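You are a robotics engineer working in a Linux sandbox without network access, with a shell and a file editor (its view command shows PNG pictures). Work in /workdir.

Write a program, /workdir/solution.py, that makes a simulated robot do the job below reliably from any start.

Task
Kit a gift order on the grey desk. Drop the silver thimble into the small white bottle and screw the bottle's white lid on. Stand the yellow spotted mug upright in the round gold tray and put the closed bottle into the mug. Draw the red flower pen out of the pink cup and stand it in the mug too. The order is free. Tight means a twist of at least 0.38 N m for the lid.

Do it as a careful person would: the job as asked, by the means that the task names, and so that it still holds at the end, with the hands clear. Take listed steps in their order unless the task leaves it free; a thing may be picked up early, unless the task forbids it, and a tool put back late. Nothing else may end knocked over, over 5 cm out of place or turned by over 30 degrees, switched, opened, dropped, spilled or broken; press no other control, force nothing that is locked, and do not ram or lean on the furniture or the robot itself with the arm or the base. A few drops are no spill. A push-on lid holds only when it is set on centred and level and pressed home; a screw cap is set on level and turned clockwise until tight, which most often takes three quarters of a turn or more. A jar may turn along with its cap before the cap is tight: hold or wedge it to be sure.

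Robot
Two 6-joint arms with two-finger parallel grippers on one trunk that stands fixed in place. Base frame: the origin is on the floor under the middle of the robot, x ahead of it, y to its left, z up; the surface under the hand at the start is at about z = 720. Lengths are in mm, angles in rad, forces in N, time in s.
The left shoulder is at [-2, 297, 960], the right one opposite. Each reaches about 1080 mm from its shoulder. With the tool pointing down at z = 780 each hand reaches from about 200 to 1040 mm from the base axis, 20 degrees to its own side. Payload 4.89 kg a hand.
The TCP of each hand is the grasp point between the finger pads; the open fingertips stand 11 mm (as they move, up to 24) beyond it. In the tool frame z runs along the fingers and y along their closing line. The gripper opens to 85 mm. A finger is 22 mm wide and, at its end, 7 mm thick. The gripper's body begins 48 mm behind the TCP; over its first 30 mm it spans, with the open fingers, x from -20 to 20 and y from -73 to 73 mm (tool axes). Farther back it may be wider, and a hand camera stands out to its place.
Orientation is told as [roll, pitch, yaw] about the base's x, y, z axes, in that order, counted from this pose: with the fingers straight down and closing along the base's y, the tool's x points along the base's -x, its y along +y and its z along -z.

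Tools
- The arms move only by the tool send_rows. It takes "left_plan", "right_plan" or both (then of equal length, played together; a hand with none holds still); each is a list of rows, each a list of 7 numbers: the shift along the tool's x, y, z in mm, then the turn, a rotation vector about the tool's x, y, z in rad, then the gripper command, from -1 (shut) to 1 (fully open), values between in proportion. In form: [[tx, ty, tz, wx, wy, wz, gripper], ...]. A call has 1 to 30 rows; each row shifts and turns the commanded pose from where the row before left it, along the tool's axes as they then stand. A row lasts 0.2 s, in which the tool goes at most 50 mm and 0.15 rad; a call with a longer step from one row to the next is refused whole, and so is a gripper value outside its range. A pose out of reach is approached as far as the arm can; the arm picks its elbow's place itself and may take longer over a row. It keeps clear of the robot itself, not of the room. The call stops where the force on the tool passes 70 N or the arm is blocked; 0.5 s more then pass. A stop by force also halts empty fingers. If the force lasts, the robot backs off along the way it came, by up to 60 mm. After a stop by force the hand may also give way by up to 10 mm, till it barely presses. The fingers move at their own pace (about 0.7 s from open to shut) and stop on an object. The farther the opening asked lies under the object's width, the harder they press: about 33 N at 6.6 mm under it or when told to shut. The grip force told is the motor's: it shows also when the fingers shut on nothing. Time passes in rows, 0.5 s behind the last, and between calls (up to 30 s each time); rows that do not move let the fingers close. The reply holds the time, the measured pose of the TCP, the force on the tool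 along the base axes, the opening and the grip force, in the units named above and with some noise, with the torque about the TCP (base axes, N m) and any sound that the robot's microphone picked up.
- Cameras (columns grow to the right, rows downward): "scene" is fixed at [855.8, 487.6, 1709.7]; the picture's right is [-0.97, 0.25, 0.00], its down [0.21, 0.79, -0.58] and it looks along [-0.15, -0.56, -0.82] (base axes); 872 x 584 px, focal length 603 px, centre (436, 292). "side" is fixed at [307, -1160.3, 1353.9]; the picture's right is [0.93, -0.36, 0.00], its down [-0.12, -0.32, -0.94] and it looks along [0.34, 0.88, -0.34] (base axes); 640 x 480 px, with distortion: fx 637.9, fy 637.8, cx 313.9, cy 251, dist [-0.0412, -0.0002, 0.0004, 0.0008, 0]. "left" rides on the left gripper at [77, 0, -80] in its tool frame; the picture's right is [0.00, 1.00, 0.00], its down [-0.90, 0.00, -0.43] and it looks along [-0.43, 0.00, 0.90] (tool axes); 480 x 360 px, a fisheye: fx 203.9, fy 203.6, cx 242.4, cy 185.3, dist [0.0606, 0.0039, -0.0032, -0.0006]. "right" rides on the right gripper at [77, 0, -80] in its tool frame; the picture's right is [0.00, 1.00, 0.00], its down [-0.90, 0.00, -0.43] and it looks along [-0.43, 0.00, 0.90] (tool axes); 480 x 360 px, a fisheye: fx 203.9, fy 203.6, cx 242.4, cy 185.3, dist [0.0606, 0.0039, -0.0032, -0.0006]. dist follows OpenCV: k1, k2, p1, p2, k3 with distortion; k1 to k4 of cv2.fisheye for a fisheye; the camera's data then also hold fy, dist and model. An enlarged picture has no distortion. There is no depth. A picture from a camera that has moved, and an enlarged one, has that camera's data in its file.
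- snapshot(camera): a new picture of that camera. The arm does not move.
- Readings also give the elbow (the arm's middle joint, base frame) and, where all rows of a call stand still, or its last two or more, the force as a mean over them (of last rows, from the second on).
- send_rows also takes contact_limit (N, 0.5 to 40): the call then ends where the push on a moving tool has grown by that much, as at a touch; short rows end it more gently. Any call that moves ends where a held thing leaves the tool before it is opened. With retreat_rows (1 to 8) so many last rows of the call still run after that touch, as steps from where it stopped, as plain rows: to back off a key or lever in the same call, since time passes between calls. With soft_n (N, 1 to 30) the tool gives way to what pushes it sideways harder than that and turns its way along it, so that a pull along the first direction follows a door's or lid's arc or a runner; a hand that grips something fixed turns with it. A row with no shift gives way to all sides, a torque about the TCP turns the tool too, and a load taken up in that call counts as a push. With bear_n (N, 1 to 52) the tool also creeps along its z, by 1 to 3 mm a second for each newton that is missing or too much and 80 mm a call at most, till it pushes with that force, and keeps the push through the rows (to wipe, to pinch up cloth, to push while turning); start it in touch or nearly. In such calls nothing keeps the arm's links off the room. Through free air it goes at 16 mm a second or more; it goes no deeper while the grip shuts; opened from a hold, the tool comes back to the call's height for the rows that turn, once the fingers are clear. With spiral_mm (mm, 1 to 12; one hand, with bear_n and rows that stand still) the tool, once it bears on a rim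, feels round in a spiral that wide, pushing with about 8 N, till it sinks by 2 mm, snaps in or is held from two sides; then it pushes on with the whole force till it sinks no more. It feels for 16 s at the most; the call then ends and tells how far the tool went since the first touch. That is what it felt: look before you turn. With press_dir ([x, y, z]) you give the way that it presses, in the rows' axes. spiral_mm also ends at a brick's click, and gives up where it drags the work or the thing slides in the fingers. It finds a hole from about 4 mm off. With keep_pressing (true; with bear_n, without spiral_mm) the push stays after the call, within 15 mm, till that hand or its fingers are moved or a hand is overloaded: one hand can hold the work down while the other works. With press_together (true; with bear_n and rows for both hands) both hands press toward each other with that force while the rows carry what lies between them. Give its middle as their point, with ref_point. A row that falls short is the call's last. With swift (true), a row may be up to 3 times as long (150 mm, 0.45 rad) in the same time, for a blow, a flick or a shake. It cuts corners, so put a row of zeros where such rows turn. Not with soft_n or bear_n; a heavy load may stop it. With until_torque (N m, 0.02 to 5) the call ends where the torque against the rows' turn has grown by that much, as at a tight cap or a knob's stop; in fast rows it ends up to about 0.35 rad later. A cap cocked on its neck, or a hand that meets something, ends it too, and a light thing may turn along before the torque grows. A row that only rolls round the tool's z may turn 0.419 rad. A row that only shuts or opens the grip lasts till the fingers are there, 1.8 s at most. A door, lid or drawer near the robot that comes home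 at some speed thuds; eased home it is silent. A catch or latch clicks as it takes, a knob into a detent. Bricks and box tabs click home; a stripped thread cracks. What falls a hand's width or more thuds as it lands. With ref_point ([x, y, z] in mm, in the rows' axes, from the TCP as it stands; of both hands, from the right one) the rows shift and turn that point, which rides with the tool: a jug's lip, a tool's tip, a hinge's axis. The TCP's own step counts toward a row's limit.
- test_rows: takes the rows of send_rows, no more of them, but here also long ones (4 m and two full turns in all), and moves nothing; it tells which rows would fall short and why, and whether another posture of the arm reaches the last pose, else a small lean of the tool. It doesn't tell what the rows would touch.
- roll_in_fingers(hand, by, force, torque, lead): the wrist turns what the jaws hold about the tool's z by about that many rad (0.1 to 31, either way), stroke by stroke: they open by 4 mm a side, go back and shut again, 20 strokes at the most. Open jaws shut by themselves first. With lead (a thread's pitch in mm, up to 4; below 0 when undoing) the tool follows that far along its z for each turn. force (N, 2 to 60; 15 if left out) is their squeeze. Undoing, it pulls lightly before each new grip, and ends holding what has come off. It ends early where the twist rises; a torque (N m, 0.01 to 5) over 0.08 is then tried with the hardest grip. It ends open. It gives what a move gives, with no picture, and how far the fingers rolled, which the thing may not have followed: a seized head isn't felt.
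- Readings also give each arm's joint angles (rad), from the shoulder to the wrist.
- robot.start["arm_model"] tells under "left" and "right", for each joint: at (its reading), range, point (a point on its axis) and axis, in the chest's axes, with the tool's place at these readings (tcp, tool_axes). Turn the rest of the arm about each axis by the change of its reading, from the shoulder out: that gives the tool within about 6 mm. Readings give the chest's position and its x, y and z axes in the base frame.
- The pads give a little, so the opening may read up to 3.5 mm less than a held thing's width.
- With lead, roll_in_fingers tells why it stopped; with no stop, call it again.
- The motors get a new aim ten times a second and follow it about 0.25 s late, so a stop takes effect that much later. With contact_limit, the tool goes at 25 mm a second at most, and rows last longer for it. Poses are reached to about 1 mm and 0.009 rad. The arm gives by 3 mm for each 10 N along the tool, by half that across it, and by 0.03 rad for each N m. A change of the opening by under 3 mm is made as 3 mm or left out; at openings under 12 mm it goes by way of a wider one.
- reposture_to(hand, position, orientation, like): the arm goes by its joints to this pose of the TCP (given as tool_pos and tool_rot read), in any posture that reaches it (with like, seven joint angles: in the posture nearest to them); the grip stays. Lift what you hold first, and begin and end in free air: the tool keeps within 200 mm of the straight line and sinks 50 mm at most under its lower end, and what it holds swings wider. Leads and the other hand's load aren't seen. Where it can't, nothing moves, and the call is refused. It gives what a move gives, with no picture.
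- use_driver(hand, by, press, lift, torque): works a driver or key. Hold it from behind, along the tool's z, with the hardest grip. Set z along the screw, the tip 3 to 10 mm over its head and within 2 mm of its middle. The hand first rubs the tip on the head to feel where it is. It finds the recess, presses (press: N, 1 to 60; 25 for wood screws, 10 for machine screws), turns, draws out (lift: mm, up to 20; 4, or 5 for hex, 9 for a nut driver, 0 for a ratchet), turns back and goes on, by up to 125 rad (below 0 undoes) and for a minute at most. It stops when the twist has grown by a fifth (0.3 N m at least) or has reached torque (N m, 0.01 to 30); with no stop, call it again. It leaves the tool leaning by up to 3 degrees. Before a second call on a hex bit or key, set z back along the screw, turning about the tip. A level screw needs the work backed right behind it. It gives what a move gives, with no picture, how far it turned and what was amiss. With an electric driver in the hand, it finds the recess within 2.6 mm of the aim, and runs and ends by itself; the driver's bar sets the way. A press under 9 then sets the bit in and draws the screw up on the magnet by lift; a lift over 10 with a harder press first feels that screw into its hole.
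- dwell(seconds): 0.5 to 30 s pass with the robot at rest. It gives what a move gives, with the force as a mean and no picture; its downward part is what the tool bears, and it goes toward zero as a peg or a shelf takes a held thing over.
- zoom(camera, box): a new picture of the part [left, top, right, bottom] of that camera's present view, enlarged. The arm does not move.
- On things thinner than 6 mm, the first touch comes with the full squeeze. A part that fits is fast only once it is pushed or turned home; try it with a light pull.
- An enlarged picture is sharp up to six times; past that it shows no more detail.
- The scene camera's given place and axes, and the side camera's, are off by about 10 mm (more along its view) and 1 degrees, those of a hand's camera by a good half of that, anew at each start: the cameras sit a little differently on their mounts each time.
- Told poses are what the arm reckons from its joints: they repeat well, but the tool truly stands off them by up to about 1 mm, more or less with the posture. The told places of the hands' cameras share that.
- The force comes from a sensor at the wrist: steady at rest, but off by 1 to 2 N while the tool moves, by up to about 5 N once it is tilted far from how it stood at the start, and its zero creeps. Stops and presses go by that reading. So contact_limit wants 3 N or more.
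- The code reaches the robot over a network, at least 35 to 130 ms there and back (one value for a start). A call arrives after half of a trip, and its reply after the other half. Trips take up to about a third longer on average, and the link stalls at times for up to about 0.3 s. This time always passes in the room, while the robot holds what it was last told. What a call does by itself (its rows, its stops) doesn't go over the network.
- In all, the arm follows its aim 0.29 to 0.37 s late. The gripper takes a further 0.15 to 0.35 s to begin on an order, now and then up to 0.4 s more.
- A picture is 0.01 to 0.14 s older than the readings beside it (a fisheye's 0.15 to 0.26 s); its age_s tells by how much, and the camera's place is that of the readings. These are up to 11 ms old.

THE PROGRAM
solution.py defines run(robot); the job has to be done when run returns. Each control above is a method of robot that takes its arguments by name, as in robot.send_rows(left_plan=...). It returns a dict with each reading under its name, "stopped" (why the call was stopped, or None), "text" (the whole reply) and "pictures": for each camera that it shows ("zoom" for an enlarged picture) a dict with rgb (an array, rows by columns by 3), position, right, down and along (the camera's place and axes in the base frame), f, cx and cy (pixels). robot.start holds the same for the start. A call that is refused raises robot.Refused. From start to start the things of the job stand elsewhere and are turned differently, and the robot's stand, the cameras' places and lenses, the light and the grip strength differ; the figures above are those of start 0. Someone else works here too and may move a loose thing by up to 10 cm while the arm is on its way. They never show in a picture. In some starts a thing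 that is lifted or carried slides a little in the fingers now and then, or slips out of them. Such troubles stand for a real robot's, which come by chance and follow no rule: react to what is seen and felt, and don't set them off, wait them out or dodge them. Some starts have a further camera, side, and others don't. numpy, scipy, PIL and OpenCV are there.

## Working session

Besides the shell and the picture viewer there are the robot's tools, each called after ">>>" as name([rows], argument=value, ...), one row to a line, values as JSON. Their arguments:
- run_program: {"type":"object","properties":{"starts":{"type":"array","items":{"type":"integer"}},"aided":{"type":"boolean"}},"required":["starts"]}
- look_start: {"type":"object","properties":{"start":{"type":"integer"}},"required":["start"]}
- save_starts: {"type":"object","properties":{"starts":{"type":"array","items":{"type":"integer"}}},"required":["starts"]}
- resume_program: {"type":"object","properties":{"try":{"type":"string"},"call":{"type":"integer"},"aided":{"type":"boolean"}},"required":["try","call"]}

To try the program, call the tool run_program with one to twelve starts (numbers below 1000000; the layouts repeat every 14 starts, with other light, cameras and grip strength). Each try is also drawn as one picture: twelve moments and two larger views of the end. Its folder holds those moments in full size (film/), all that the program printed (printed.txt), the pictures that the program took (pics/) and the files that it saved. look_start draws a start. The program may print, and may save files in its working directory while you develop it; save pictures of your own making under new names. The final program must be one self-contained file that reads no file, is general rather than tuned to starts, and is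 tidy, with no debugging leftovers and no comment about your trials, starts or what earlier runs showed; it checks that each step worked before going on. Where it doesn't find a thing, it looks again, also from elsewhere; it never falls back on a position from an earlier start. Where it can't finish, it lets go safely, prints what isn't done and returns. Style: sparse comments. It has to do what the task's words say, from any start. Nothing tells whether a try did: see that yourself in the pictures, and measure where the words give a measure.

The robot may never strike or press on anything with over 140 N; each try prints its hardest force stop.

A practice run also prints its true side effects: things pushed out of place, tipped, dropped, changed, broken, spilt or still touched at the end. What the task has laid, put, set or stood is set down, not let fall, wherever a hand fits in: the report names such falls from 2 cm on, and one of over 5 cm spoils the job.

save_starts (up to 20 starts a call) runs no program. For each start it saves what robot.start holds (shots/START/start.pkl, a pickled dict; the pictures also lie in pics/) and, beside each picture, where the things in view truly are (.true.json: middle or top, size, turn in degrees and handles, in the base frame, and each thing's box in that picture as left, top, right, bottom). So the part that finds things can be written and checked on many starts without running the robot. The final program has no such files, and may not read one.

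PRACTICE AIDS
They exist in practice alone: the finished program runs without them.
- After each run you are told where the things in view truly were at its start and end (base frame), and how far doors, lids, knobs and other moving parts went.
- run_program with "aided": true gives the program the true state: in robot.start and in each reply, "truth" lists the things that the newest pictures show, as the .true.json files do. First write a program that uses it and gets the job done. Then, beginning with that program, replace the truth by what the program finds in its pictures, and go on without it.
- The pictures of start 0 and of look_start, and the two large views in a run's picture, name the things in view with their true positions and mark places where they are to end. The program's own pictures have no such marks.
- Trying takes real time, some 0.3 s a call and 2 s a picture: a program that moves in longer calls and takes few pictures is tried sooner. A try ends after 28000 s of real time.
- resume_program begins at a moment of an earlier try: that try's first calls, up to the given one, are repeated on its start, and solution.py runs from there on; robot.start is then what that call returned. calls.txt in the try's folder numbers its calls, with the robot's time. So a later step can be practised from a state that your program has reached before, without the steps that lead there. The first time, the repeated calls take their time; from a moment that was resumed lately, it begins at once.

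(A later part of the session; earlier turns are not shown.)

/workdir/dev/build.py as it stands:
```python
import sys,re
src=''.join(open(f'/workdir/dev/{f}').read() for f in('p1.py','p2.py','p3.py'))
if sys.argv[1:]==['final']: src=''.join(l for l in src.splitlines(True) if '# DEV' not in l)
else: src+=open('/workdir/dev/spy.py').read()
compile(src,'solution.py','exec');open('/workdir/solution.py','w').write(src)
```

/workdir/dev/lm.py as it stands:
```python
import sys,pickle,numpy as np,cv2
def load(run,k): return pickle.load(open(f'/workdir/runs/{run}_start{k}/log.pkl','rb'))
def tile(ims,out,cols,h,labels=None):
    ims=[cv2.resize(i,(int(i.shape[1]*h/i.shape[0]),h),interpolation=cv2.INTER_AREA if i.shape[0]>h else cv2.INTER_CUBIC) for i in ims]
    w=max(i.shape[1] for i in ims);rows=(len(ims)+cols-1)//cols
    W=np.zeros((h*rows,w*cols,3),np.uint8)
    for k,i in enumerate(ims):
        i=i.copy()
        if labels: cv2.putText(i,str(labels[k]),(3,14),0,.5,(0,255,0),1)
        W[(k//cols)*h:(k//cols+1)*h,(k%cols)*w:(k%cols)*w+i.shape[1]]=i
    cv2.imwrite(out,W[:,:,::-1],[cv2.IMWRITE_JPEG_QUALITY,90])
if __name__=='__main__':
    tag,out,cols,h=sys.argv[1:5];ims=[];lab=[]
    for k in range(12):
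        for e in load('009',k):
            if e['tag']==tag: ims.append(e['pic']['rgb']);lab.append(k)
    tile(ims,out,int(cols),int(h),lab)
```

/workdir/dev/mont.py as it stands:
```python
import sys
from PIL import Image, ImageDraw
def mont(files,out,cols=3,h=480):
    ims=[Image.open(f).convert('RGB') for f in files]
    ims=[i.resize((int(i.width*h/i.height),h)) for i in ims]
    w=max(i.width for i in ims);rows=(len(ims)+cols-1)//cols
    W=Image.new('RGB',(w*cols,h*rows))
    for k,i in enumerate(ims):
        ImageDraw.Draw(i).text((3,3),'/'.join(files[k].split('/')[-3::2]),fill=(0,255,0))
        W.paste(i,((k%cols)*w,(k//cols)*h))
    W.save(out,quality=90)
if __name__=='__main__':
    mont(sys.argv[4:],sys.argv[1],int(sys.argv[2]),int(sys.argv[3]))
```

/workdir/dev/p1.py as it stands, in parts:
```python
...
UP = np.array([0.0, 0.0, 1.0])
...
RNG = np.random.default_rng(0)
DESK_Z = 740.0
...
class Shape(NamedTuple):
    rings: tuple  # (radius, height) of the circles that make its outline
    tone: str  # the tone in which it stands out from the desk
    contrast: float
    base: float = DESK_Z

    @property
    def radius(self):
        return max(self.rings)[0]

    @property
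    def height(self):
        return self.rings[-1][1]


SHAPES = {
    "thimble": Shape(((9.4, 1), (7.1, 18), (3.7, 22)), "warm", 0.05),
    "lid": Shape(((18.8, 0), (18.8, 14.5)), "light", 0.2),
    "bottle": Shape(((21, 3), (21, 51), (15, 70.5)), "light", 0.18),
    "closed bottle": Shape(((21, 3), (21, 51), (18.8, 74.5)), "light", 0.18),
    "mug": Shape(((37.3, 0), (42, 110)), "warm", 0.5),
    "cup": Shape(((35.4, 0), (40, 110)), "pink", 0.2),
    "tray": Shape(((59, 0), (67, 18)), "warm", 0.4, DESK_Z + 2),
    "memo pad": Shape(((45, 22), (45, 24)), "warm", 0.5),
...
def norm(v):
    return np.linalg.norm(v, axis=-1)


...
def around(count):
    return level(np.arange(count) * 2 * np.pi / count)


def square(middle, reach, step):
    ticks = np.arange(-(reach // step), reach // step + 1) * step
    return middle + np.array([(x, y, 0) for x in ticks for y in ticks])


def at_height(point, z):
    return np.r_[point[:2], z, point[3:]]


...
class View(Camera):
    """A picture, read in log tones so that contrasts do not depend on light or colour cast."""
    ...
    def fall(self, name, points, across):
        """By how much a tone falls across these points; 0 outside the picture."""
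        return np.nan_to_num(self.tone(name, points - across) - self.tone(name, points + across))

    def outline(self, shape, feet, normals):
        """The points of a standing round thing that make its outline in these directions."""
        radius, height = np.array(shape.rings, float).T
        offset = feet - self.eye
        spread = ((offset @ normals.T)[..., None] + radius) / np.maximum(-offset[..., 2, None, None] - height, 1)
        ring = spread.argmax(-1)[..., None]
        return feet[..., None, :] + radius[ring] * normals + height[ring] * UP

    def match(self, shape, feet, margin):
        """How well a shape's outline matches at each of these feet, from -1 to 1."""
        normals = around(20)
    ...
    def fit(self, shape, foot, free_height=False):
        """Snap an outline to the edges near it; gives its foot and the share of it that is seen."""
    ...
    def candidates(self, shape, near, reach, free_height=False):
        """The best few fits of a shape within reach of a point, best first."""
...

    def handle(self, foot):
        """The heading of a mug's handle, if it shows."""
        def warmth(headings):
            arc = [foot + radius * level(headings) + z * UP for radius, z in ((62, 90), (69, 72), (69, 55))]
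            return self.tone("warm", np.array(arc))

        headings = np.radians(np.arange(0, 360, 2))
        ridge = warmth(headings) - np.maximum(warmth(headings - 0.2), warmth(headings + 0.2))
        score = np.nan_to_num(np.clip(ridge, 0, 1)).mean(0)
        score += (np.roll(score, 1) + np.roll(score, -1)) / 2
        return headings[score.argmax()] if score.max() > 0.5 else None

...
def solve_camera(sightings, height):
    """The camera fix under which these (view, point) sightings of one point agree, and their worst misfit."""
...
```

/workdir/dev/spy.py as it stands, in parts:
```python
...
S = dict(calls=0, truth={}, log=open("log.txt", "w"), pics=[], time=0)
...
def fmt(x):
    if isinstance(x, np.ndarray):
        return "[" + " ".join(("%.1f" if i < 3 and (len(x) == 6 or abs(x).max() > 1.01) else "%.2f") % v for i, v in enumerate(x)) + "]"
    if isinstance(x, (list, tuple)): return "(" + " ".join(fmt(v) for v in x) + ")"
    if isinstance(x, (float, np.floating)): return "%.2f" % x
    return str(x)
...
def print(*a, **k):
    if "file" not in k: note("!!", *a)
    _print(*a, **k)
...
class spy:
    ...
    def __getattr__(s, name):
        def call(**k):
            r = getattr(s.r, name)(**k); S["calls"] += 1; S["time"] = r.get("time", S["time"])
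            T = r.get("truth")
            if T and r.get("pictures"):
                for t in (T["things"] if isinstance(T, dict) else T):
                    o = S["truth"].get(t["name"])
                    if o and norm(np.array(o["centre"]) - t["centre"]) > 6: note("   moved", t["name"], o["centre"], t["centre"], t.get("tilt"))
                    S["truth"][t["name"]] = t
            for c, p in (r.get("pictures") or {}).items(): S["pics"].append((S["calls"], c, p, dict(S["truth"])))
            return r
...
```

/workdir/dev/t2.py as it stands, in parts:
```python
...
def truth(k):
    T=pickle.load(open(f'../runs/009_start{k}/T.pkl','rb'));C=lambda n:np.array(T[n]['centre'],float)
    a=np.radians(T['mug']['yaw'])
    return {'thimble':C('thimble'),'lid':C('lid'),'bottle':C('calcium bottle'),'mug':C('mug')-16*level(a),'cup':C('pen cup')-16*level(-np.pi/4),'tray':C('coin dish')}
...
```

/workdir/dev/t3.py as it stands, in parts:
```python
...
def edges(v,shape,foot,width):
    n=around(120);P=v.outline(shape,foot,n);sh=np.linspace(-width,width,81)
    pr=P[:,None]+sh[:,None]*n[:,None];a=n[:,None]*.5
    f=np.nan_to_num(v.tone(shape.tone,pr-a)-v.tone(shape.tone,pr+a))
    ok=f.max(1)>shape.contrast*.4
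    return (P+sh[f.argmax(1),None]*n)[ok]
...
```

>>> run_program(starts=[0], aided=true)

```text
start 0: the program ran to its end; ended at 166 s after 132 calls; force stops 0; side effects: none; picture: runs/010_start0/film.png
truly, at the start (base frame, mm): thimble middle [581.0, -145.0, 751.0], turned -90.0 degrees; calcium bottle middle [673.0, -156.0, 775.0], turned 147.0 degrees; mug middle [931.0, -223.0, 795.0], turned -45.0 degrees; coin dish middle [988.0, 181.0, 752.0], turned 110.0 degrees; flower pen middle [909.0, -423.0, 830.0], turned -22.0 degrees; scanner lid middle [612.0, -601.0, 880.0], turned to -0.0 degrees (shut 0.0, open 65.0); printer ink door middle [491.0, -533.0, 813.0], turned to -0.0 degrees (shut 0.0, open 85.0); ink cartridge middle [523.0, -565.0, 804.0], turned -135.0 degrees; memo pad middle [802.0, -307.0, 758.0], turned -33.0 degrees; memo pad middle [799.0, -304.0, 746.0], turned -45.0 degrees; printer middle [583.0, -625.0, 854.0], turned -135.0 degrees
truly, at the end (base frame, mm): thimble middle [581.0, -145.0, 751.0], turned -90.0 degrees; calcium bottle middle [673.0, -156.0, 775.0], turned 147.0 degrees; mug middle [931.0, -223.0, 795.0], turned -45.0 degrees; coin dish middle [988.0, 181.0, 752.0], turned 110.0 degrees; flower pen middle [909.0, -423.0, 830.0], turned -22.0 degrees; lid middle [742.0, -35.0, 747.0], turned -45.0 degrees; memo pad middle [802.0, -307.0, 758.0], turned -33.0 degrees; memo pad middle [799.0, -304.0, 746.0], turned -45.0 degrees; monitor power key middle [1080.0, -81.0, 758.0], slid to -0.0 (shut 0.0, open 2.0); small pail middle [1032.0, -311.0, 817.0], turned -75.0 degrees; pen cup middle [938.0, -428.0, 795.0], turned -45.0 degrees; monitor middle [1160.0, -45.0, 947.0],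 turned -123.0 degrees
truly, parts that move: scanner lid turns from 0 (shut) to 65 (open) degrees: -0 at the start, -0 to -0 on the way, -0 at the end; printer ink door turns from 0 (shut) to 85 (open) degrees: -0 at the start, -0 to -0 on the way, -0 at the end; monitor power key slides from 0 (shut) to 2 (open) mm: -0 at the start, -0 to -0 on the way, -0 at the end
survey: the right camera's views of the lid do not agree
survey: the right camera's views of the lid do not agree
survey: the right camera's views of the lid do not agree
Not done
```

```bash
cd /workdir; head -24 runs/010_start0/log.txt | cut -c1-220
```

```text
0 t0 STEP survey
5 t8    moved memo pad (802.00 -307.00 758.00) (799.00 -304.00 746.00) 0
5 t8 search lid (([746.5 -31.2 737.4] 0.60) ([465.1 -282.8 735.0] 0.49) ([502.4 -194.2 730.8] 0.42))
6 t8    moved memo pad (799.00 -304.00 746.00) (802.00 -307.00 758.00) 0
6 t8    moved memo pad (802.00 -307.00 758.00) (799.00 -304.00 746.00) 0
6 t8 sight right lid [746.5 -31.2 740.0] (([6.0 5.2 -14.2] 0.58) ([-2.3 6.0 -5.7] 0.25))
7 t8    moved memo pad (799.00 -304.00 746.00) (802.00 -307.00 758.00) 0
7 t8    moved memo pad (802.00 -307.00 758.00) (799.00 -304.00 746.00) 0
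7 t8 sight right lid [465.1 -282.8 740.0] (([2.2 3.3 4.0] 0.22))
15 t18    moved memo pad (799.00 -304.00 746.00) (802.00 -307.00 758.00) 0
15 t18    moved memo pad (802.00 -307.00 758.00) (799.00 -304.00 746.00) 0
15 t18 search lid (([906.4 -410.9 746.7] 0.42) ([1007.0 -323.8 749.0] 0.39) ([937.6 -170.8 731.8] 0.33))
20 t25    moved memo pad (799.00 -304.00 746.00) (802.00 -307.00 758.00) 0
20 t25    moved memo pad (802.00 -307.00 758.00) (799.00 -304.00 746.00) 0
20 t25 search lid (([740.7 -37.7 744.4] 1.00) ([766.9 97.5 741.0] 0.40) ([593.9 -236.1 744.6] 0.32))
21 t25    moved memo pad (799.00 -304.00 746.00) (802.00 -307.00 758.00) 0
21 t25    moved memo pad (802.00 -307.00 758.00) (799.00 -304.00 746.00) 0
21 t25 sight right lid [740.7 -37.7 740.0] (([0.3 0.8 1.6] 1.00))
21 t25    err lid [-0.9 -1.9] tilt 0 z (740.00 755.00)
26 t31    moved memo pad (799.00 -304.00 746.00) (802.00 -307.00 758.00) 0
26 t31    moved memo pad (802.00 -307.00 758.00) (799.00 -304.00 746.00) 0
26 t31 cal (([2.7 -1.5 -0.5] 1.00))
29 t34    moved memo pad (799.00 -304.00 746.00) (802.00 -307.00 758.00) 0
29 t34    moved memo pad (802.00 -307.00 758.00) (799.00 -304.00 746.00) 0
```

```bash
cd /workdir; sed -i 's/if o and norm/if o and t["name"] != "memo pad" and norm/' dev/spy.py; grep "cal\|fix" runs/010_start0/log.txt | head -7; cd runs/010_start0/pics; python3 ../../../dev/mont.py /tmp/a.jpg 6 280 $(ls *.png | grep -E "^0(06|26|29|3.|4[0-4])_zoom" | head -6)
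```

```text
26 t31 cal (([2.7 -1.5 -0.5] 1.00))
29 t34 cal (([4.9 -0.4 0.0] 0.97))
35 t43 cal (([-1.4 -0.0 0.2] 1.00))
38 t50 cal (([1.4 11.4 -16.1] 0.75))
42 t56 cal (([4.9 10.7 -19.3] 0.72))
42 t56 fix right [-3.0 -1.6 -0.1] [-0.1 1.6 -0.7] 8.08
43 t56 scene ((thimble (581.00 -145.00 751.00) 0) (calcium bottle (673.00 -156.00 775.00) 0) (mug (931.00 -223.00 795.00) 0) (flower pen (909.00 -423.00 830.00) 29) (lid (742.00 -35.00 747.00) 0))
```

View /tmp/a.jpg

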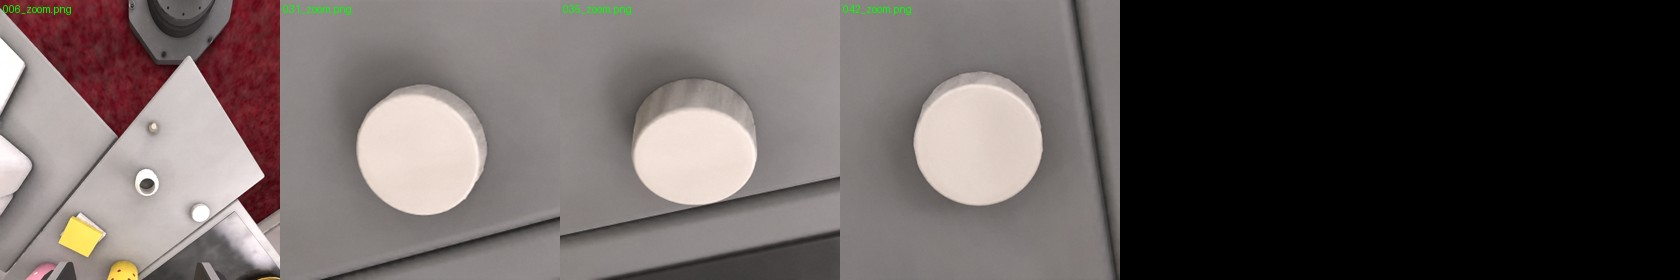

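```bash
cd /workdir/dev; cat > t6.py <<'E'
import pickle,sys
exec(open('p1.py').read())
np.set_printoptions(precision=1,suppress=True,linewidth=200)
pics,_=pickle.load(open('../runs/010_start0/pics.pkl','rb'))
foot=np.array([742,-35,740.])
P=[p for c,n,p,T in pics if c in(26,29,35,38,42)]
for rings in(((18.8,14.5),),((18.8,13.8),),((18.8,13.8),(18,15)),((18.7,14.2),(18.2,15)),((18.6,14.5),)):
    sh=Shape(rings,'light',.2);S=[]
    for p in P:
        v=View(p,np.zeros(6));f,s=v.candidates(sh,foot,25,True)[0];S.append((v,f+sh.height*UP))
    fix,top,m=solve_camera(S,740+sh.height)
    print(rings,fix[:3],np.degrees(fix[3:]),top,round(m,2),[(View(p,fix).fit(sh,foot,True)[0]-foot) for p in P])
print(pickle.load(open('fixes.pkl','rb'))[0][:3])
E
python3 t6.py
```

```text
((18.8, 14.5),) [ 5.  -2.1  4.2] [-0.4 -0.3 -0.7] [742.1 -34.2 754.5] 5.92 [array([-4.5,  2. , 13.3]), array([ 1.1,  1.5, -1.1]), array([-0.9,  2.4,  5. ]), array([-0.3,  1.4, -1.9]), array([ 0.8,  1.5, -3. ])]
((18.8, 13.8),) [ 5.  -2.4  4.9] [-0.4 -0.3 -0.7] [742.1 -34.2 753.8] 5.93 [array([-4.5,  2. , 13.3]), array([ 1.1,  1.5, -1.1]), array([-0.9,  2.4,  5. ]), array([-0.3,  1.4, -1.9]), array([ 0.8,  1.5, -3. ])]
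((18.8, 13.8), (18, 15)) [ 4.9 -2.4  4.8] [-0.4 -0.3 -0.7] [742.1 -34.2 755. ] 5.96 [array([-4.6,  2. , 13.4]), array([ 1.4,  1.6, -1.6]), array([-0.9,  2.4,  5.1]), array([-0.3,  1.4, -1.8]), array([ 0.8,  1.5, -2.9])]
((18.7, 14.2), (18.2, 15)) [ 5.2 -2.5  4.8] [-0.4 -0.3 -0.7] [742.1 -34.2 755. ] 6.47 [array([-4.9,  2.1, 14.6]), array([ 0.5,  1.1, -0.5]), array([-1. ,  2.6,  5.8]), array([-0.2,  1.1, -1. ]), array([ 0.8,  1.1, -2.2])]
((18.6, 14.5),) [ 5.6 -2.5  5. ] [-0.5 -0.4 -0.7] [742.1 -34.2 754.5] 6.96 [array([-5.2,  2.2, 15.7]), array([-0.6,  0.4,  0.9]), array([-1.1,  2.8,  6.4]), array([-0.1,  0.8, -0.2]), array([ 0.9,  0.8, -1.6])]
[ 2.9 -2.4  3.8]
```

```bash
cd /workdir/dev; python3 - <<'E'
s=open('p1.py').read()
a=s.index('    def outline(self');b=s.index('    def handle(self')
s=s[:a]+'''    def edges(self, shape, feet, count, margin):
        """The fall of tone, in units of its contrast, round a standing thing's outline and its flat top."""
        radius, height = np.array(shape.rings, float).T
        normals, offset = around(count), feet - self.eye
        spread = ((offset @ normals.T)[..., None] + radius) / np.maximum(-offset[..., 2, None, None] - height, 1)
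        outline = spread.argmax(-1)[..., None]
        falls = []
        for ring in (outline, -1) if shape.flat_top else (outline,):
            points = feet[..., None, :] + radius[ring] * normals + height[ring] * UP
            falls.append(self.fall(shape.tone, points, margin * normals) / shape.contrast)
        falls = np.array(falls)
        return falls * (falls < 9)

    def match(self, shape, feet, margin):
        """How well a shape matches at each of these feet, from -1 to 1."""
        return np.clip(self.edges(shape, feet, 20, margin), -1, 1).max(0).mean(-1)

    def fit(self, shape, foot, free_height=False):
        """Snap a shape to the edges near it; gives its foot and the share of its outline that is seen."""
        slack = max(0.5 + shape.radius / 50, 1.2 * norm(foot - self.eye) / self.data["f"])
        ray = (foot + shape.height * UP - self.eye) / shape.radius * free_height
        for margin in np.geomspace(2 + shape.radius / 12, slack, 10):
            noise = RNG.normal(0, margin / 2, (120, 3))
            feet = foot + noise * (1 - UP) + noise[:, 2:] * ray / 2
            score = sum(np.tanh(self.edges(shape, feet, 48, m) / 2).sum((0, 2)) for m in (margin, margin / 2))
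            foot = feet[np.argsort(-score)[:10]].mean(0)
        return foot, np.mean(self.edges(shape, foot, 72, slack).max(0) > 0.5)

    def candidates(self, shape, near, reach, free_height=False):
        """The best few fits of a shape within reach of a point, best first."""
        margin = 2.5 + shape.radius / 12
        feet = square(near, reach, margin)
        score, fits = self.match(shape, feet, margin), []
        while len(fits) < 4 and score.max() > 0.3:
            best = feet[score.argmax()]
            foot, seen = self.fit(shape, best, free_height)
            fits.append((foot, seen * (abs(foot[2] - near[2]) < 28)))
            score[norm(feet - best) < 3 * margin] = -1
        return sorted(fits, key=lambda fit: -fit[1])

'''+s[b:]
s=s.replace("    base: float = DESK_Z\n","    flat_top: bool = False\n    base: float = DESK_Z\n")
s=s.replace('(18.8, 14.5)), "light", 0.2)','(18.8, 14.5)), "light", 0.2, flat_top=True)').replace('(18.8, 74.5)), "light", 0.18)','(18.8, 74)), "light", 0.18, flat_top=True)').replace('0.4, DESK_Z + 2)','0.4, base=DESK_Z + 2)')
open('p1.py','w').write(s)
E
cat > t6.py <<'E'
import pickle,sys,time
exec(open('p1.py').read())
import t2
from lm import load
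np.set_printoptions(precision=1,suppress=True,linewidth=200)
pics,_=pickle.load(open('../runs/010_start0/pics.pkl','rb'))
foot=np.array([742,-35,740.])
P=[p for c,n,p,T in pics if c in(26,29,35,38,42)]
for rings in(((18.8,0),(18.8,14.5)),((18.8,0),(18.8,14)),((18.7,0),(18.7,14)),((18.8,0),(18.8,14.5))):
    sh=Shape(rings,'light',.2,True);S=[]
    for p in P:
        v=View(p,np.zeros(6));t=time.time();f,s=v.candidates(sh,foot,25,True)[0];S.append((v,f+sh.height*UP));t=time.time()-t
    fix,top,m=solve_camera(S,740+sh.height)
    print(rings,fix[:3],np.degrees(fix[3:]),top,round(m,2),*[(View(p,fix).fit(sh,foot,True)[0]-foot) for p in P],'%.2fs'%t)
fixes=pickle.load(open('fixes.pkl','rb'))
for k in range(10):
    if k==6: continue
    L=load('009',k);T=t2.truth(k);G=lambda t:[e['pic'] for e in L if e['tag']==t];out=[]
    for tag,i,n in(('near thimble',0,'thimble'),('far thimble',0,'thimble'),('far lid',0,'lid'),('cal',3,'bottle'),('mug',0,'mug'),('pen',0,'cup')):
        f,s=View(G(tag)[i],fixes[k]).candidates(SHAPES[n],at_height(T[n],740),20)[0];out.append(f'{n[:3]} {(f-T[n])[:2]} {s:.2f}')
    print(k,*out);out=[]
    for n in('thimble','lid','bottle'):
        F=View(G('wide')[0],np.zeros(6)).candidates(SHAPES[n],np.array([620,-170,740.]),250,True);out.append(f'{n[:3]} '+' '.join(f'{norm((f-T[n])[:2]):.0f}/{s:.2f}' for f,s in F[:2]))
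    print('     ',*out)
E
python3 t6.py
```

```text
((18.8, 0), (18.8, 14.5)) [ 2.9 -1.6  2.9] [-0.2  0.2 -0.4] [742.2 -34.6 754.5] 0.66 [-0.1  0.4  0.4] [ 1.4  1.1 -1.4] [ 0.2  0.2 -0.5] [ 0.2  0.6 -0.4] [ 0.2  0.8 -0.8] 0.12s
((18.8, 0), (18.8, 14)) [ 3.  -1.8  3.4] [-0.2  0.1 -0.4] [742.2 -34.6 754. ] 0.47 [ 0.2  0.4 -0.3] [ 0.7  0.6 -0.4] [ 0.4  0.  -1. ] [ 0.2  0.5 -0.4] [ 0.3  0.6 -0.3] 0.12s
((18.7, 0), (18.7, 14)) [ 3.7 -2.   3.9] [-0.3 -0.  -0.4] [742.3 -34.6 754. ] 0.44 [-0.1  0.5  1.4] [-0.4  0.1  0.8] [0.1 0.6 0.6] [0.2 0.3 0.2] [0.3 0.3 0.3] 0.12s
((18.8, 0), (18.8, 14.5)) [ 3.1 -1.6  3. ] [-0.2  0.1 -0.4] [742.2 -34.6 754.5] 0.62 [ 0.2  0.3 -0.2] [ 1.4  1.1 -1.5] [ 0.3  0.1 -0.9] [ 0.1  0.7 -0.6] [ 0.1  0.5 -0. ] 0.12s
0 thi [ 0.2 -0.3] 1.00 thi [0.1 0.1] 1.00 lid [0.3 0.5] 1.00 bot [-0.5  0.5] 0.75 mug [-0.5 -0.1] 0.96 cup [-0.4  0.1] 0.93
      thi 3/1.00 110/0.64 lid 4/1.00 376/0.54 bot 4/1.00 191/0.40
1 thi [ 0.4 -0.2] 1.00 thi [ 0.3 -0. ] 0.94 lid [-0.2  0.2] 1.00 bot [ 0.7 -0.3] 1.00 mug [ 0.1 -0.7] 0.93 cup [-0.2 -0. ] 0.90
      thi 3/1.00 199/0.00 lid 2/1.00 294/0.62 bot 2/1.00 182/0.69
2 thi [ 0.5 -0.4] 1.00 thi [ 0.4 -0.2] 1.00 lid [ 0.2 -0.5] 1.00 bot [ 0.4 -0.2] 1.00 mug [ 0.2 -1.4] 0.93 cup [ 1.1 -1.2] 0.92
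      thi 4/1.00 268/0.58 lid 5/1.00 344/0.54 bot 4/1.00 127/0.68
3 thi [-0.1 -1. ] 1.00 thi [-0.1 -1. ] 1.00 lid [ 0.  -1.1] 1.00 bot [ 0.5 -0.3] 1.00 mug [-0.7 -1.3] 0.97 cup [-0.2 -1.2] 0.92
      thi 1/1.00 72/0.71 lid 2/1.00 99/0.78 bot 1/1.00 104/0.71
4 thi [1.  0.1] 1.00 thi [1.1 0.2] 0.96 lid [0.8 0.5] 1.00 bot [ 0.1 -0.4] 1.00 mug [ 1.5 -0.8] 0.93 cup [ 0.6 -0.4] 0.92
      thi 8/1.00 157/0.92 lid 7/1.00 196/0.72 bot 6/1.00 295/0.68
5 thi [-0.   0.2] 1.00 thi [-0.4  0.6] 0.93 lid [-0.2  0.6] 1.00 bot [0.4 0.3] 0.71 mug [ 0.5 -0.3] 0.93 cup [0.3 0.2] 0.92
      thi 5/1.00 272/0.76 lid 5/1.00 365/0.64 bot 6/1.00 166/0.47
7 thi [-0.2 -0.6] 1.00 thi [-0.1 -0.5] 0.99 lid [-0.2 -0.5] 1.00 bot [-0.2 -0.1] 0.78 mug [ 0.5 -1.2] 0.94 cup [ 0.2 -1.1] 0.93
      thi 4/0.89 293/0.74 lid 4/1.00 268/0.58 bot 3/1.00 76/0.71
8 thi [0.1 0.4] 1.00 thi [0.2 0.7] 1.00 lid [-0.   0.6] 1.00 bot [-0.4 -0.3] 1.00 mug [ 1.1 -0.8] 0.92 cup [0.2 0.2] 0.93
      thi 11/1.00 127/0.00 lid 10/1.00 274/0.54 bot 12/1.00 330/0.62
9 thi [-0.4 -0.1] 1.00 thi [-0.4  0.3] 1.00 lid [-0.7 -0.2] 1.00 bot [ 8.7 -1.3] 0.24 mug [-0.2 -0.5] 0.96 cup [-0.4 -0.5] 0.93
      thi 8/0.90 120/0.78 lid 6/1.00 340/0.58 bot 5/1.00 106/0.67
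```

```bash
cd /workdir/dev; python3 - <<'E'
s=open('p1.py').read()
s=s.replace("    flat_top: bool = False\n","    top: tuple = ()  # an edge on its top: radius, and 1 if it is lighter inside or else -1\n")
s=s.replace('((18.8, 0), (18.8, 14.5)), "light", 0.2, flat_top=True)','((18.75, 0), (18.75, 14)), "light", 0.2, top=(18.75, 1))').replace('(18.8, 74)), "light", 0.18, flat_top=True)','(18.75, 73.5)), "light", 0.18, top=(18.75, 1))').replace('(15, 70.5)), "light", 0.18)','(15.2, 70)), "light", 0.18, top=(13.4, -1))')
a=s.index('        outline = spread');b=s.index('        return falls * (')
s=s[:a]+'''        ring = spread.argmax(-1)[..., None]
        circles = [(radius[ring], height[ring], 1)] + [(shape.top[0], height[-1], shape.top[1])] * bool(shape.top)
        falls = np.array([self.fall(shape.tone, feet[..., None, :] + r * normals + h * UP, way * margin * normals)
                          for r, h, way in circles]) / shape.contrast
'''.replace("circles = [(radius[ring], height[ring], 1)] + [(shape.top[0], height[-1], shape.top[1])] * bool(shape.top)","circles = [(radius[ring], height[ring], 1)]\n        if shape.top:\n            circles.append((shape.top[0], shape.height, shape.top[1]))")+s[b:]
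s=s.replace("and its flat top","and its top's edge")
open('p1.py','w').write(s)
s=open('t6.py').read()
a=s.index('for rings in');b=s.index('fixes=')
s=s[:a]+s[b:]
s=s.replace("(('near thimble',0,'thimble'),('far thimble',0,'thimble'),('far lid',0,'lid'),('cal',3,'bottle'),('mug',0,'mug'),('pen',0,'cup'))","(('cal',0,'bottle'),('cal',1,'bottle'),('cal',3,'bottle'),('far calcium bottle',0,'bottle'))").replace("in('thimble','lid','bottle')","in('bottle',)").replace("print(k,*out);out=[]","").replace("print('     ',*out)","print(k,*out)")
open('t6.py','w').write(s)
E
python3 t6.py; python3 build.py
```

```text
0 bot [-0.7  0.4] 1.00 bot [-0.8  0.4] 1.00 bot [-0.6  0.5] 0.97 bot [-0.6  0.4] 1.00 bot 4/1.00 166/0.82
1 bot [ 0.5 -0.7] 1.00 bot [ 0.6 -0.2] 1.00 bot [ 0.7 -0.3] 1.00 bot [ 0.8 -0.5] 1.00 bot 3/1.00 247/0.88
2 bot [ 0.3 -0.5] 1.00 bot [ 0.2 -0.5] 1.00 bot [ 0.3 -0.2] 1.00 bot [-0.1 -0.4] 1.00 bot 4/1.00 302/0.00
3 bot [ 0.  -0.2] 1.00 bot [ 0.  -0.3] 1.00 bot [ 0.5 -0.3] 1.00 bot [ 0.6 -0.5] 1.00 bot 2/1.00 157/0.90
4 bot [ 0.3 -0.1] 1.00 bot [ 0.2 -0.3] 1.00 bot [ 0.  -0.4] 1.00 bot [ 0.4 -0.5] 1.00 bot 7/1.00 239/0.88
5 bot [0.1 0. ] 1.00 bot [ 0.  -0.1] 1.00 bot [0.2 0.3] 0.97 bot [0.2 0.1] 1.00 bot 3/1.00 170/0.92
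7 bot [-0.6  0.4] 1.00 bot [-0.7  0.6] 1.00 bot [-0.3 -0.1] 0.97 bot [-0.4  0.3] 1.00 bot 2/1.00 269/0.00
8 bot [-0.2 -0.1] 1.00 bot [-0.3 -0.1] 1.00 bot [-0.3 -0.3] 1.00 bot [-0.4 -0.8] 1.00 bot 11/1.00 380/0.75
9 bot [-0.7 -0.1] 1.00 bot [-0.8 -0. ] 1.00 bot [-0.6  0.2] 1.00 bot [-0.3 -0.2] 1.00 bot 4/1.00 129/0.00
```

>>> run_program(starts=[0], aided=true)

```text
start 0: the program crashed; ended at 149 s after 105 calls; force stops 0; side effects: thimble is still touched; picture: runs/011_start0/film.png
truly, at the start (base frame, mm): thimble middle [581.0, -145.0, 751.0], turned -90.0 degrees; calcium bottle middle [673.0, -156.0, 775.0], turned 147.0 degrees; mug middle [931.0, -223.0, 795.0], turned -45.0 degrees; coin dish middle [988.0, 181.0, 752.0], turned 110.0 degrees; flower pen middle [909.0, -423.0, 830.0], turned -22.0 degrees; scanner lid middle [612.0, -601.0, 880.0], turned to -0.0 degrees (shut 0.0, open 65.0); printer ink door middle [491.0, -533.0, 813.0], turned to -0.0 degrees (shut 0.0, open 85.0); ink cartridge middle [523.0, -565.0, 804.0], turned -135.0 degrees; memo pad middle [802.0, -307.0, 758.0], turned -33.0 degrees; memo pad middle [799.0, -304.0, 746.0], turned -45.0 degrees; printer middle [583.0, -625.0, 854.0], turned -135.0 degrees
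truly, at the end (base frame, mm): thimble middle [581.0, -146.0, 751.0], turned -91.0 degrees; calcium bottle middle [673.0, -156.0, 775.0], turned 147.0 degrees; mug middle [931.0, -223.0, 795.0], turned -45.0 degrees; coin dish middle [988.0, 181.0, 752.0], turned 110.0 degrees; flower pen middle [909.0, -423.0, 830.0], turned -22.0 degrees; lid middle [742.0, -35.0, 747.0], turned -45.0 degrees; memo pad middle [799.0, -304.0, 746.0], turned -45.0 degrees; memo pad middle [802.0, -307.0, 758.0], turned -33.0 degrees; top desk drawer middle [775.0, -193.0, 442.0], slid to 0.0 (shut 0.0, open 336.0); printer ink door middle [491.0, -533.0, 813.0], turned to -0.0 degrees (shut 0.0, open 85.0); ink cartridge middle [523.0, -565.0, 804.0], turned -135.0 degrees; pen cup middle [938.0, -428.0, 795.0], turned -45.0 degrees
truly, parts that move: scanner lid turns from 0 (shut) to 65 (open) degrees: -0 at the start, -0 to -0 on the way, -0 at the end; printer ink door turns from 0 (shut) to 85 (open) degrees: -0 at the start, -0 to -0 on the way, -0 at the end; monitor power key slides from 0 (shut) to 2 (open) mm: -0 at the start, -0 to -0 on the way, -0 at the end; printer power key slides from 0 (shut) to 2 (open) mm: -0 at the start, -0 to -0 on the way, -0 at the end; printer copy key slides from 0 (shut) to 2 (open) mm: -0 at the start, -0 to -0 on the way, -0 at the end; printer scan key slides from 0 (shut) to 2 (open) mm: -0 at the start, -0 to -0 on the way, -0 at the end; top desk drawer slides from 0 (shut) to 336 (open) mm: 0 at the start, 0 to 0 on the way, 0 at the end
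Traceback (most recent call last):
  File "solution.py", line 892, in run
    job.attempt(step)
    ~~~~~~~~~~~^^^^^^
  File "solution.py", line 874, in attempt
    return step()
  File "solution.py", line 696, in drop_thimble
    self.pick(hand, "thimble")
    ~~~~~~~~~^^^^^^^^^^^^^^^^^
  File "solution.py", line 654, in pick
    hand.take(name, self.feet[name], grasp.width)
    ~~~~~~~~~^^^^^^^^^^^^^^^^^^^^^^^^^^^^^^^^^^^^
  File "solution.py", line 344, in take
    note("take", name, self.width, self.reading("gripper_force"))  # DEV
    ~~~~^^^^^^^^^^^^^^^^^^^^^^^^^^^^^^^^^^^^^^^^^^^^^^^^^^^^^^^^^
  File "solution.py", line 909, in note
    print(S["calls"], "t%.0f" % S["time"], *[fmt(x) for x in a], file=S["log"], flush=True)
                                             ~~~^^^
  File "solution.py", line 904, in fmt
    return "[" + " ".join(("%.1f" if i < 3 and (len(x) == 6 or abs(x).max() > 1.01) else "%.2f") % v for i, v in enumerate(x)) + "]"
                                                                                                                 ~~~~~~~~~^^^
TypeError: iteration over a 0-d array
```

```bash
cd /workdir/dev; sed -i 's/    if isinstance(x, np.ndarray):/    if isinstance(x, np.ndarray) and x.ndim == 0: x = float(x)\n    if isinstance(x, np.ndarray):/' spy.py; python3 build.py; cut -c1-200 ../runs/011_start0/log.txt
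```

```text
0 t0 STEP survey
5 t8 search lid (([741.1 -38.4 744.9] 1.00) ([476.1 -275.6 756.9] 0.62) ([446.9 -131.8 667.6] 0.00))
6 t8 sight right lid [741.1 -38.4 740.0] (([0.5 0.7 4.1] 1.00))
6 t8    err lid [-0.4 -2.7] tilt 0 z (740.00 755.00)
13 t17 cal (([1.0 -0.5 3.3] 1.00))
19 t25 cal (([1.9 -0.6 3.4] 1.00))
22 t29 cal (([-2.6 2.1 4.1] 1.00))
25 t36 cal (([4.0 4.1 2.9] 1.00))
31 t45 cal (([1.6 -0.3 4.5] 1.00))
31 t45 fix right [3.2 -1.6 3.9] [-0.18 0.06 -0.25] 0.43
31 t45    err lid [0.23 0.42] tilt 0 z (740.00 755.00)
44 t66 cal (([-7.3 -4.5 2.0] 1.00))
50 t74 cal (([-6.7 -4.0 1.8] 1.00))
54 t80 cal (([-3.4 5.1 1.0] 1.00))
57 t87 cal (([2.3 -7.8 1.8] 1.00))
62 t94 cal (([-6.4 -4.1 0.7] 1.00))
62 t94 fix left [3.8 2.3 3.0] [-0.12 0.52 0.16] 0.53
62 t94    err lid [0.23 -0.66] tilt 0 z (740.00 755.00)
67 t101 search tray (([986.3 179.6 742.0] 0.83) ([990.4 201.4 742.0] 0.18) ([958.0 184.6 742.0] 0.17))
68 t101 sight left tray [986.3 179.6 742.0] (([3.0 1.7 0.0] 0.83))
68 t101    err tray [1.3 0.4] tilt 0 z (742.00 761.00)
82 t122 search thimble (([580.7 -145.2 740.0] 1.00) ([849.9 -299.5 740.0] 0.68) ([585.2 -207.6 740.0] 0.56))
83 t122 sight right thimble [580.7 -145.2 740.0] (([0.14 0.26 0.00] 1.00))
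83 t122    err thimble [-0.11 0.09] tilt 0 z (740.00 762.00)
83 t122 search bottle (([671.9 -155.8 740.0] 1.00) ([688.4 36.5 740.0] 0.75) ([503.1 -179.4 740.0] 0.71))
84 t122 sight right bottle [671.9 -155.8 740.0] (([0.40 0.04 0.00] 1.00))
84 t122    err bottle [-0.71 0.26] tilt 0 z (740.00 810.00)
84 t122 search mug (([746.6 -249.2 740.0] 0.25) ([807.9 -305.6 740.0] 0.22) ([732.4 -271.2 740.0] 0.22))
84 t122 search cup (([541.9 -201.0 740.0] 0.38) ([563.0 -180.3 740.0] 0.31) ([491.7 -34.3 740.0] 0.22))
92 t133 search mug (([920.0 -210.3 740.0] 0.96) ([920.0 -210.3 740.0] 0.96) ([761.4 -310.5 740.0] 0.22))
93 t133 sight right mug [920.0 -210.3 740.0] (([-0.9 -1.1 0.0] 0.97) ([-0.9 -1.2 0.0] 0.97))
93 t133    err mug [-0.57 0.29] tilt 0 z (740.00 850.00)
93 t133 handle 316.00
93 t133 search cup (([926.0 -417.0 740.0] 0.94) ([926.0 -417.0 740.0] 0.94) ([860.4 -360.0 740.0] 0.19))
94 t133 sight right cup [926.0 -417.0 740.0] (([-0.23 0.64 0.00] 0.94))
94 t133    err cup [-0.89 0.32] tilt 0 z (740.00 850.00)
97 t137 desk [481.0 -91.0 740.0] -45.00 0.72
97 t137 pad [797.8 -306.0 740.0] 1.00
97 t137 STEP drop_thimble
98 t139 room [47.9 39.9 47.0 16.92 31.49 8.00 8.94 8.00]
101 t142 sight right thimble [580.9 -144.9 740.0] (([0.16 -0.38 0.00] 1.00) ([14.9 -5.5 0.0] 0.18))
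101 t142    err thimble [0.05 -0.29] tilt 0 z (740.00 762.00)
101 t142 room [47.8 39.9 46.9 17.07 31.11 8.00 8.76 8.00]
101 t142 room [47.8 39.9 46.9 17.07 31.11 8.00 8.76 8.00]
```

>>> run_program(starts=[0], aided=true)

```text
start 0: the program ran to its end; ended at 536 s after 353 calls; force stops 0; side effects: printer was pushed out of place; picture: runs/012_start0/film.png
truly, at the start (base frame, mm): thimble middle [581.0, -145.0, 751.0], turned -90.0 degrees; calcium bottle middle [673.0, -156.0, 775.0], turned 147.0 degrees; mug middle [931.0, -223.0, 795.0], turned -45.0 degrees; coin dish middle [988.0, 181.0, 752.0], turned 110.0 degrees; flower pen middle [909.0, -423.0, 830.0], turned -22.0 degrees; scanner lid middle [612.0, -601.0, 880.0], turned to -0.0 degrees (shut 0.0, open 65.0); printer ink door middle [491.0, -533.0, 813.0], turned to -0.0 degrees (shut 0.0, open 85.0); ink cartridge middle [523.0, -565.0, 804.0], turned -135.0 degrees; memo pad middle [802.0, -307.0, 758.0], turned -33.0 degrees; memo pad middle [799.0, -304.0, 746.0], turned -45.0 degrees; printer middle [583.0, -625.0, 854.0], turned -135.0 degrees
truly, at the end (base frame, mm): thimble middle [678.0, -41.0, 756.0], turned -169.0 degrees; calcium bottle middle [672.0, -39.0, 779.0], turned 134.0 degrees; mug middle [694.0, -52.0, 795.0], turned -47.0 degrees; coin dish middle [988.0, 181.0, 752.0], turned 110.0 degrees; flower pen middle [659.0, -59.0, 837.0], turned 109.0 degrees; lid middle [672.0, -39.0, 811.0], turned 66.0 degrees; memo pad middle [802.0, -307.0, 758.0], turned -33.0 degrees; memo pad middle [799.0, -304.0, 746.0], turned -45.0 degrees
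truly, parts that move: scanner lid turns from 0 (shut) to 65 (open) degrees: -0 at the start, -0 to -0 on the way, -0 at the end; printer ink door turns from 0 (shut) to 85 (open) degrees: -0 at the start, -0 to -0 on the way, -0 at the end; monitor power key slides from 0 (shut) to 2 (open) mm: -0 at the start, -0 to -0 on the way, -0 at the end; printer power key slides from 0 (shut) to 2 (open) mm: -0 at the start, -0 to -0 on the way, -0 at the end; printer copy key slides from 0 (shut) to 2 (open) mm: -0 at the start, -0 to -0 on the way, -0 at the end; printer scan key slides from 0 (shut) to 2 (open) mm: -0 at the start, -0 to -0 on the way, -0 at the end; top desk drawer slides from 0 (shut) to 336 (open) mm: 0 at the start, 0 to 0 on the way, 0 at the end; keyboard tray slides from 0 (shut) to 250 (open) mm: 0 at the start, 0 to 0 on the way, 0 at the end
stand_pen: the right hand stopped in row 3 (right hand): the arm was blocked (forearm on something outside); the commanded pose is now the measured one
stand_pen: the right hand stopped in row 3 (right hand): the arm was blocked; the commanded pose is now the measured one
stand_pen: did not find the pen in the mug
Not done
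```

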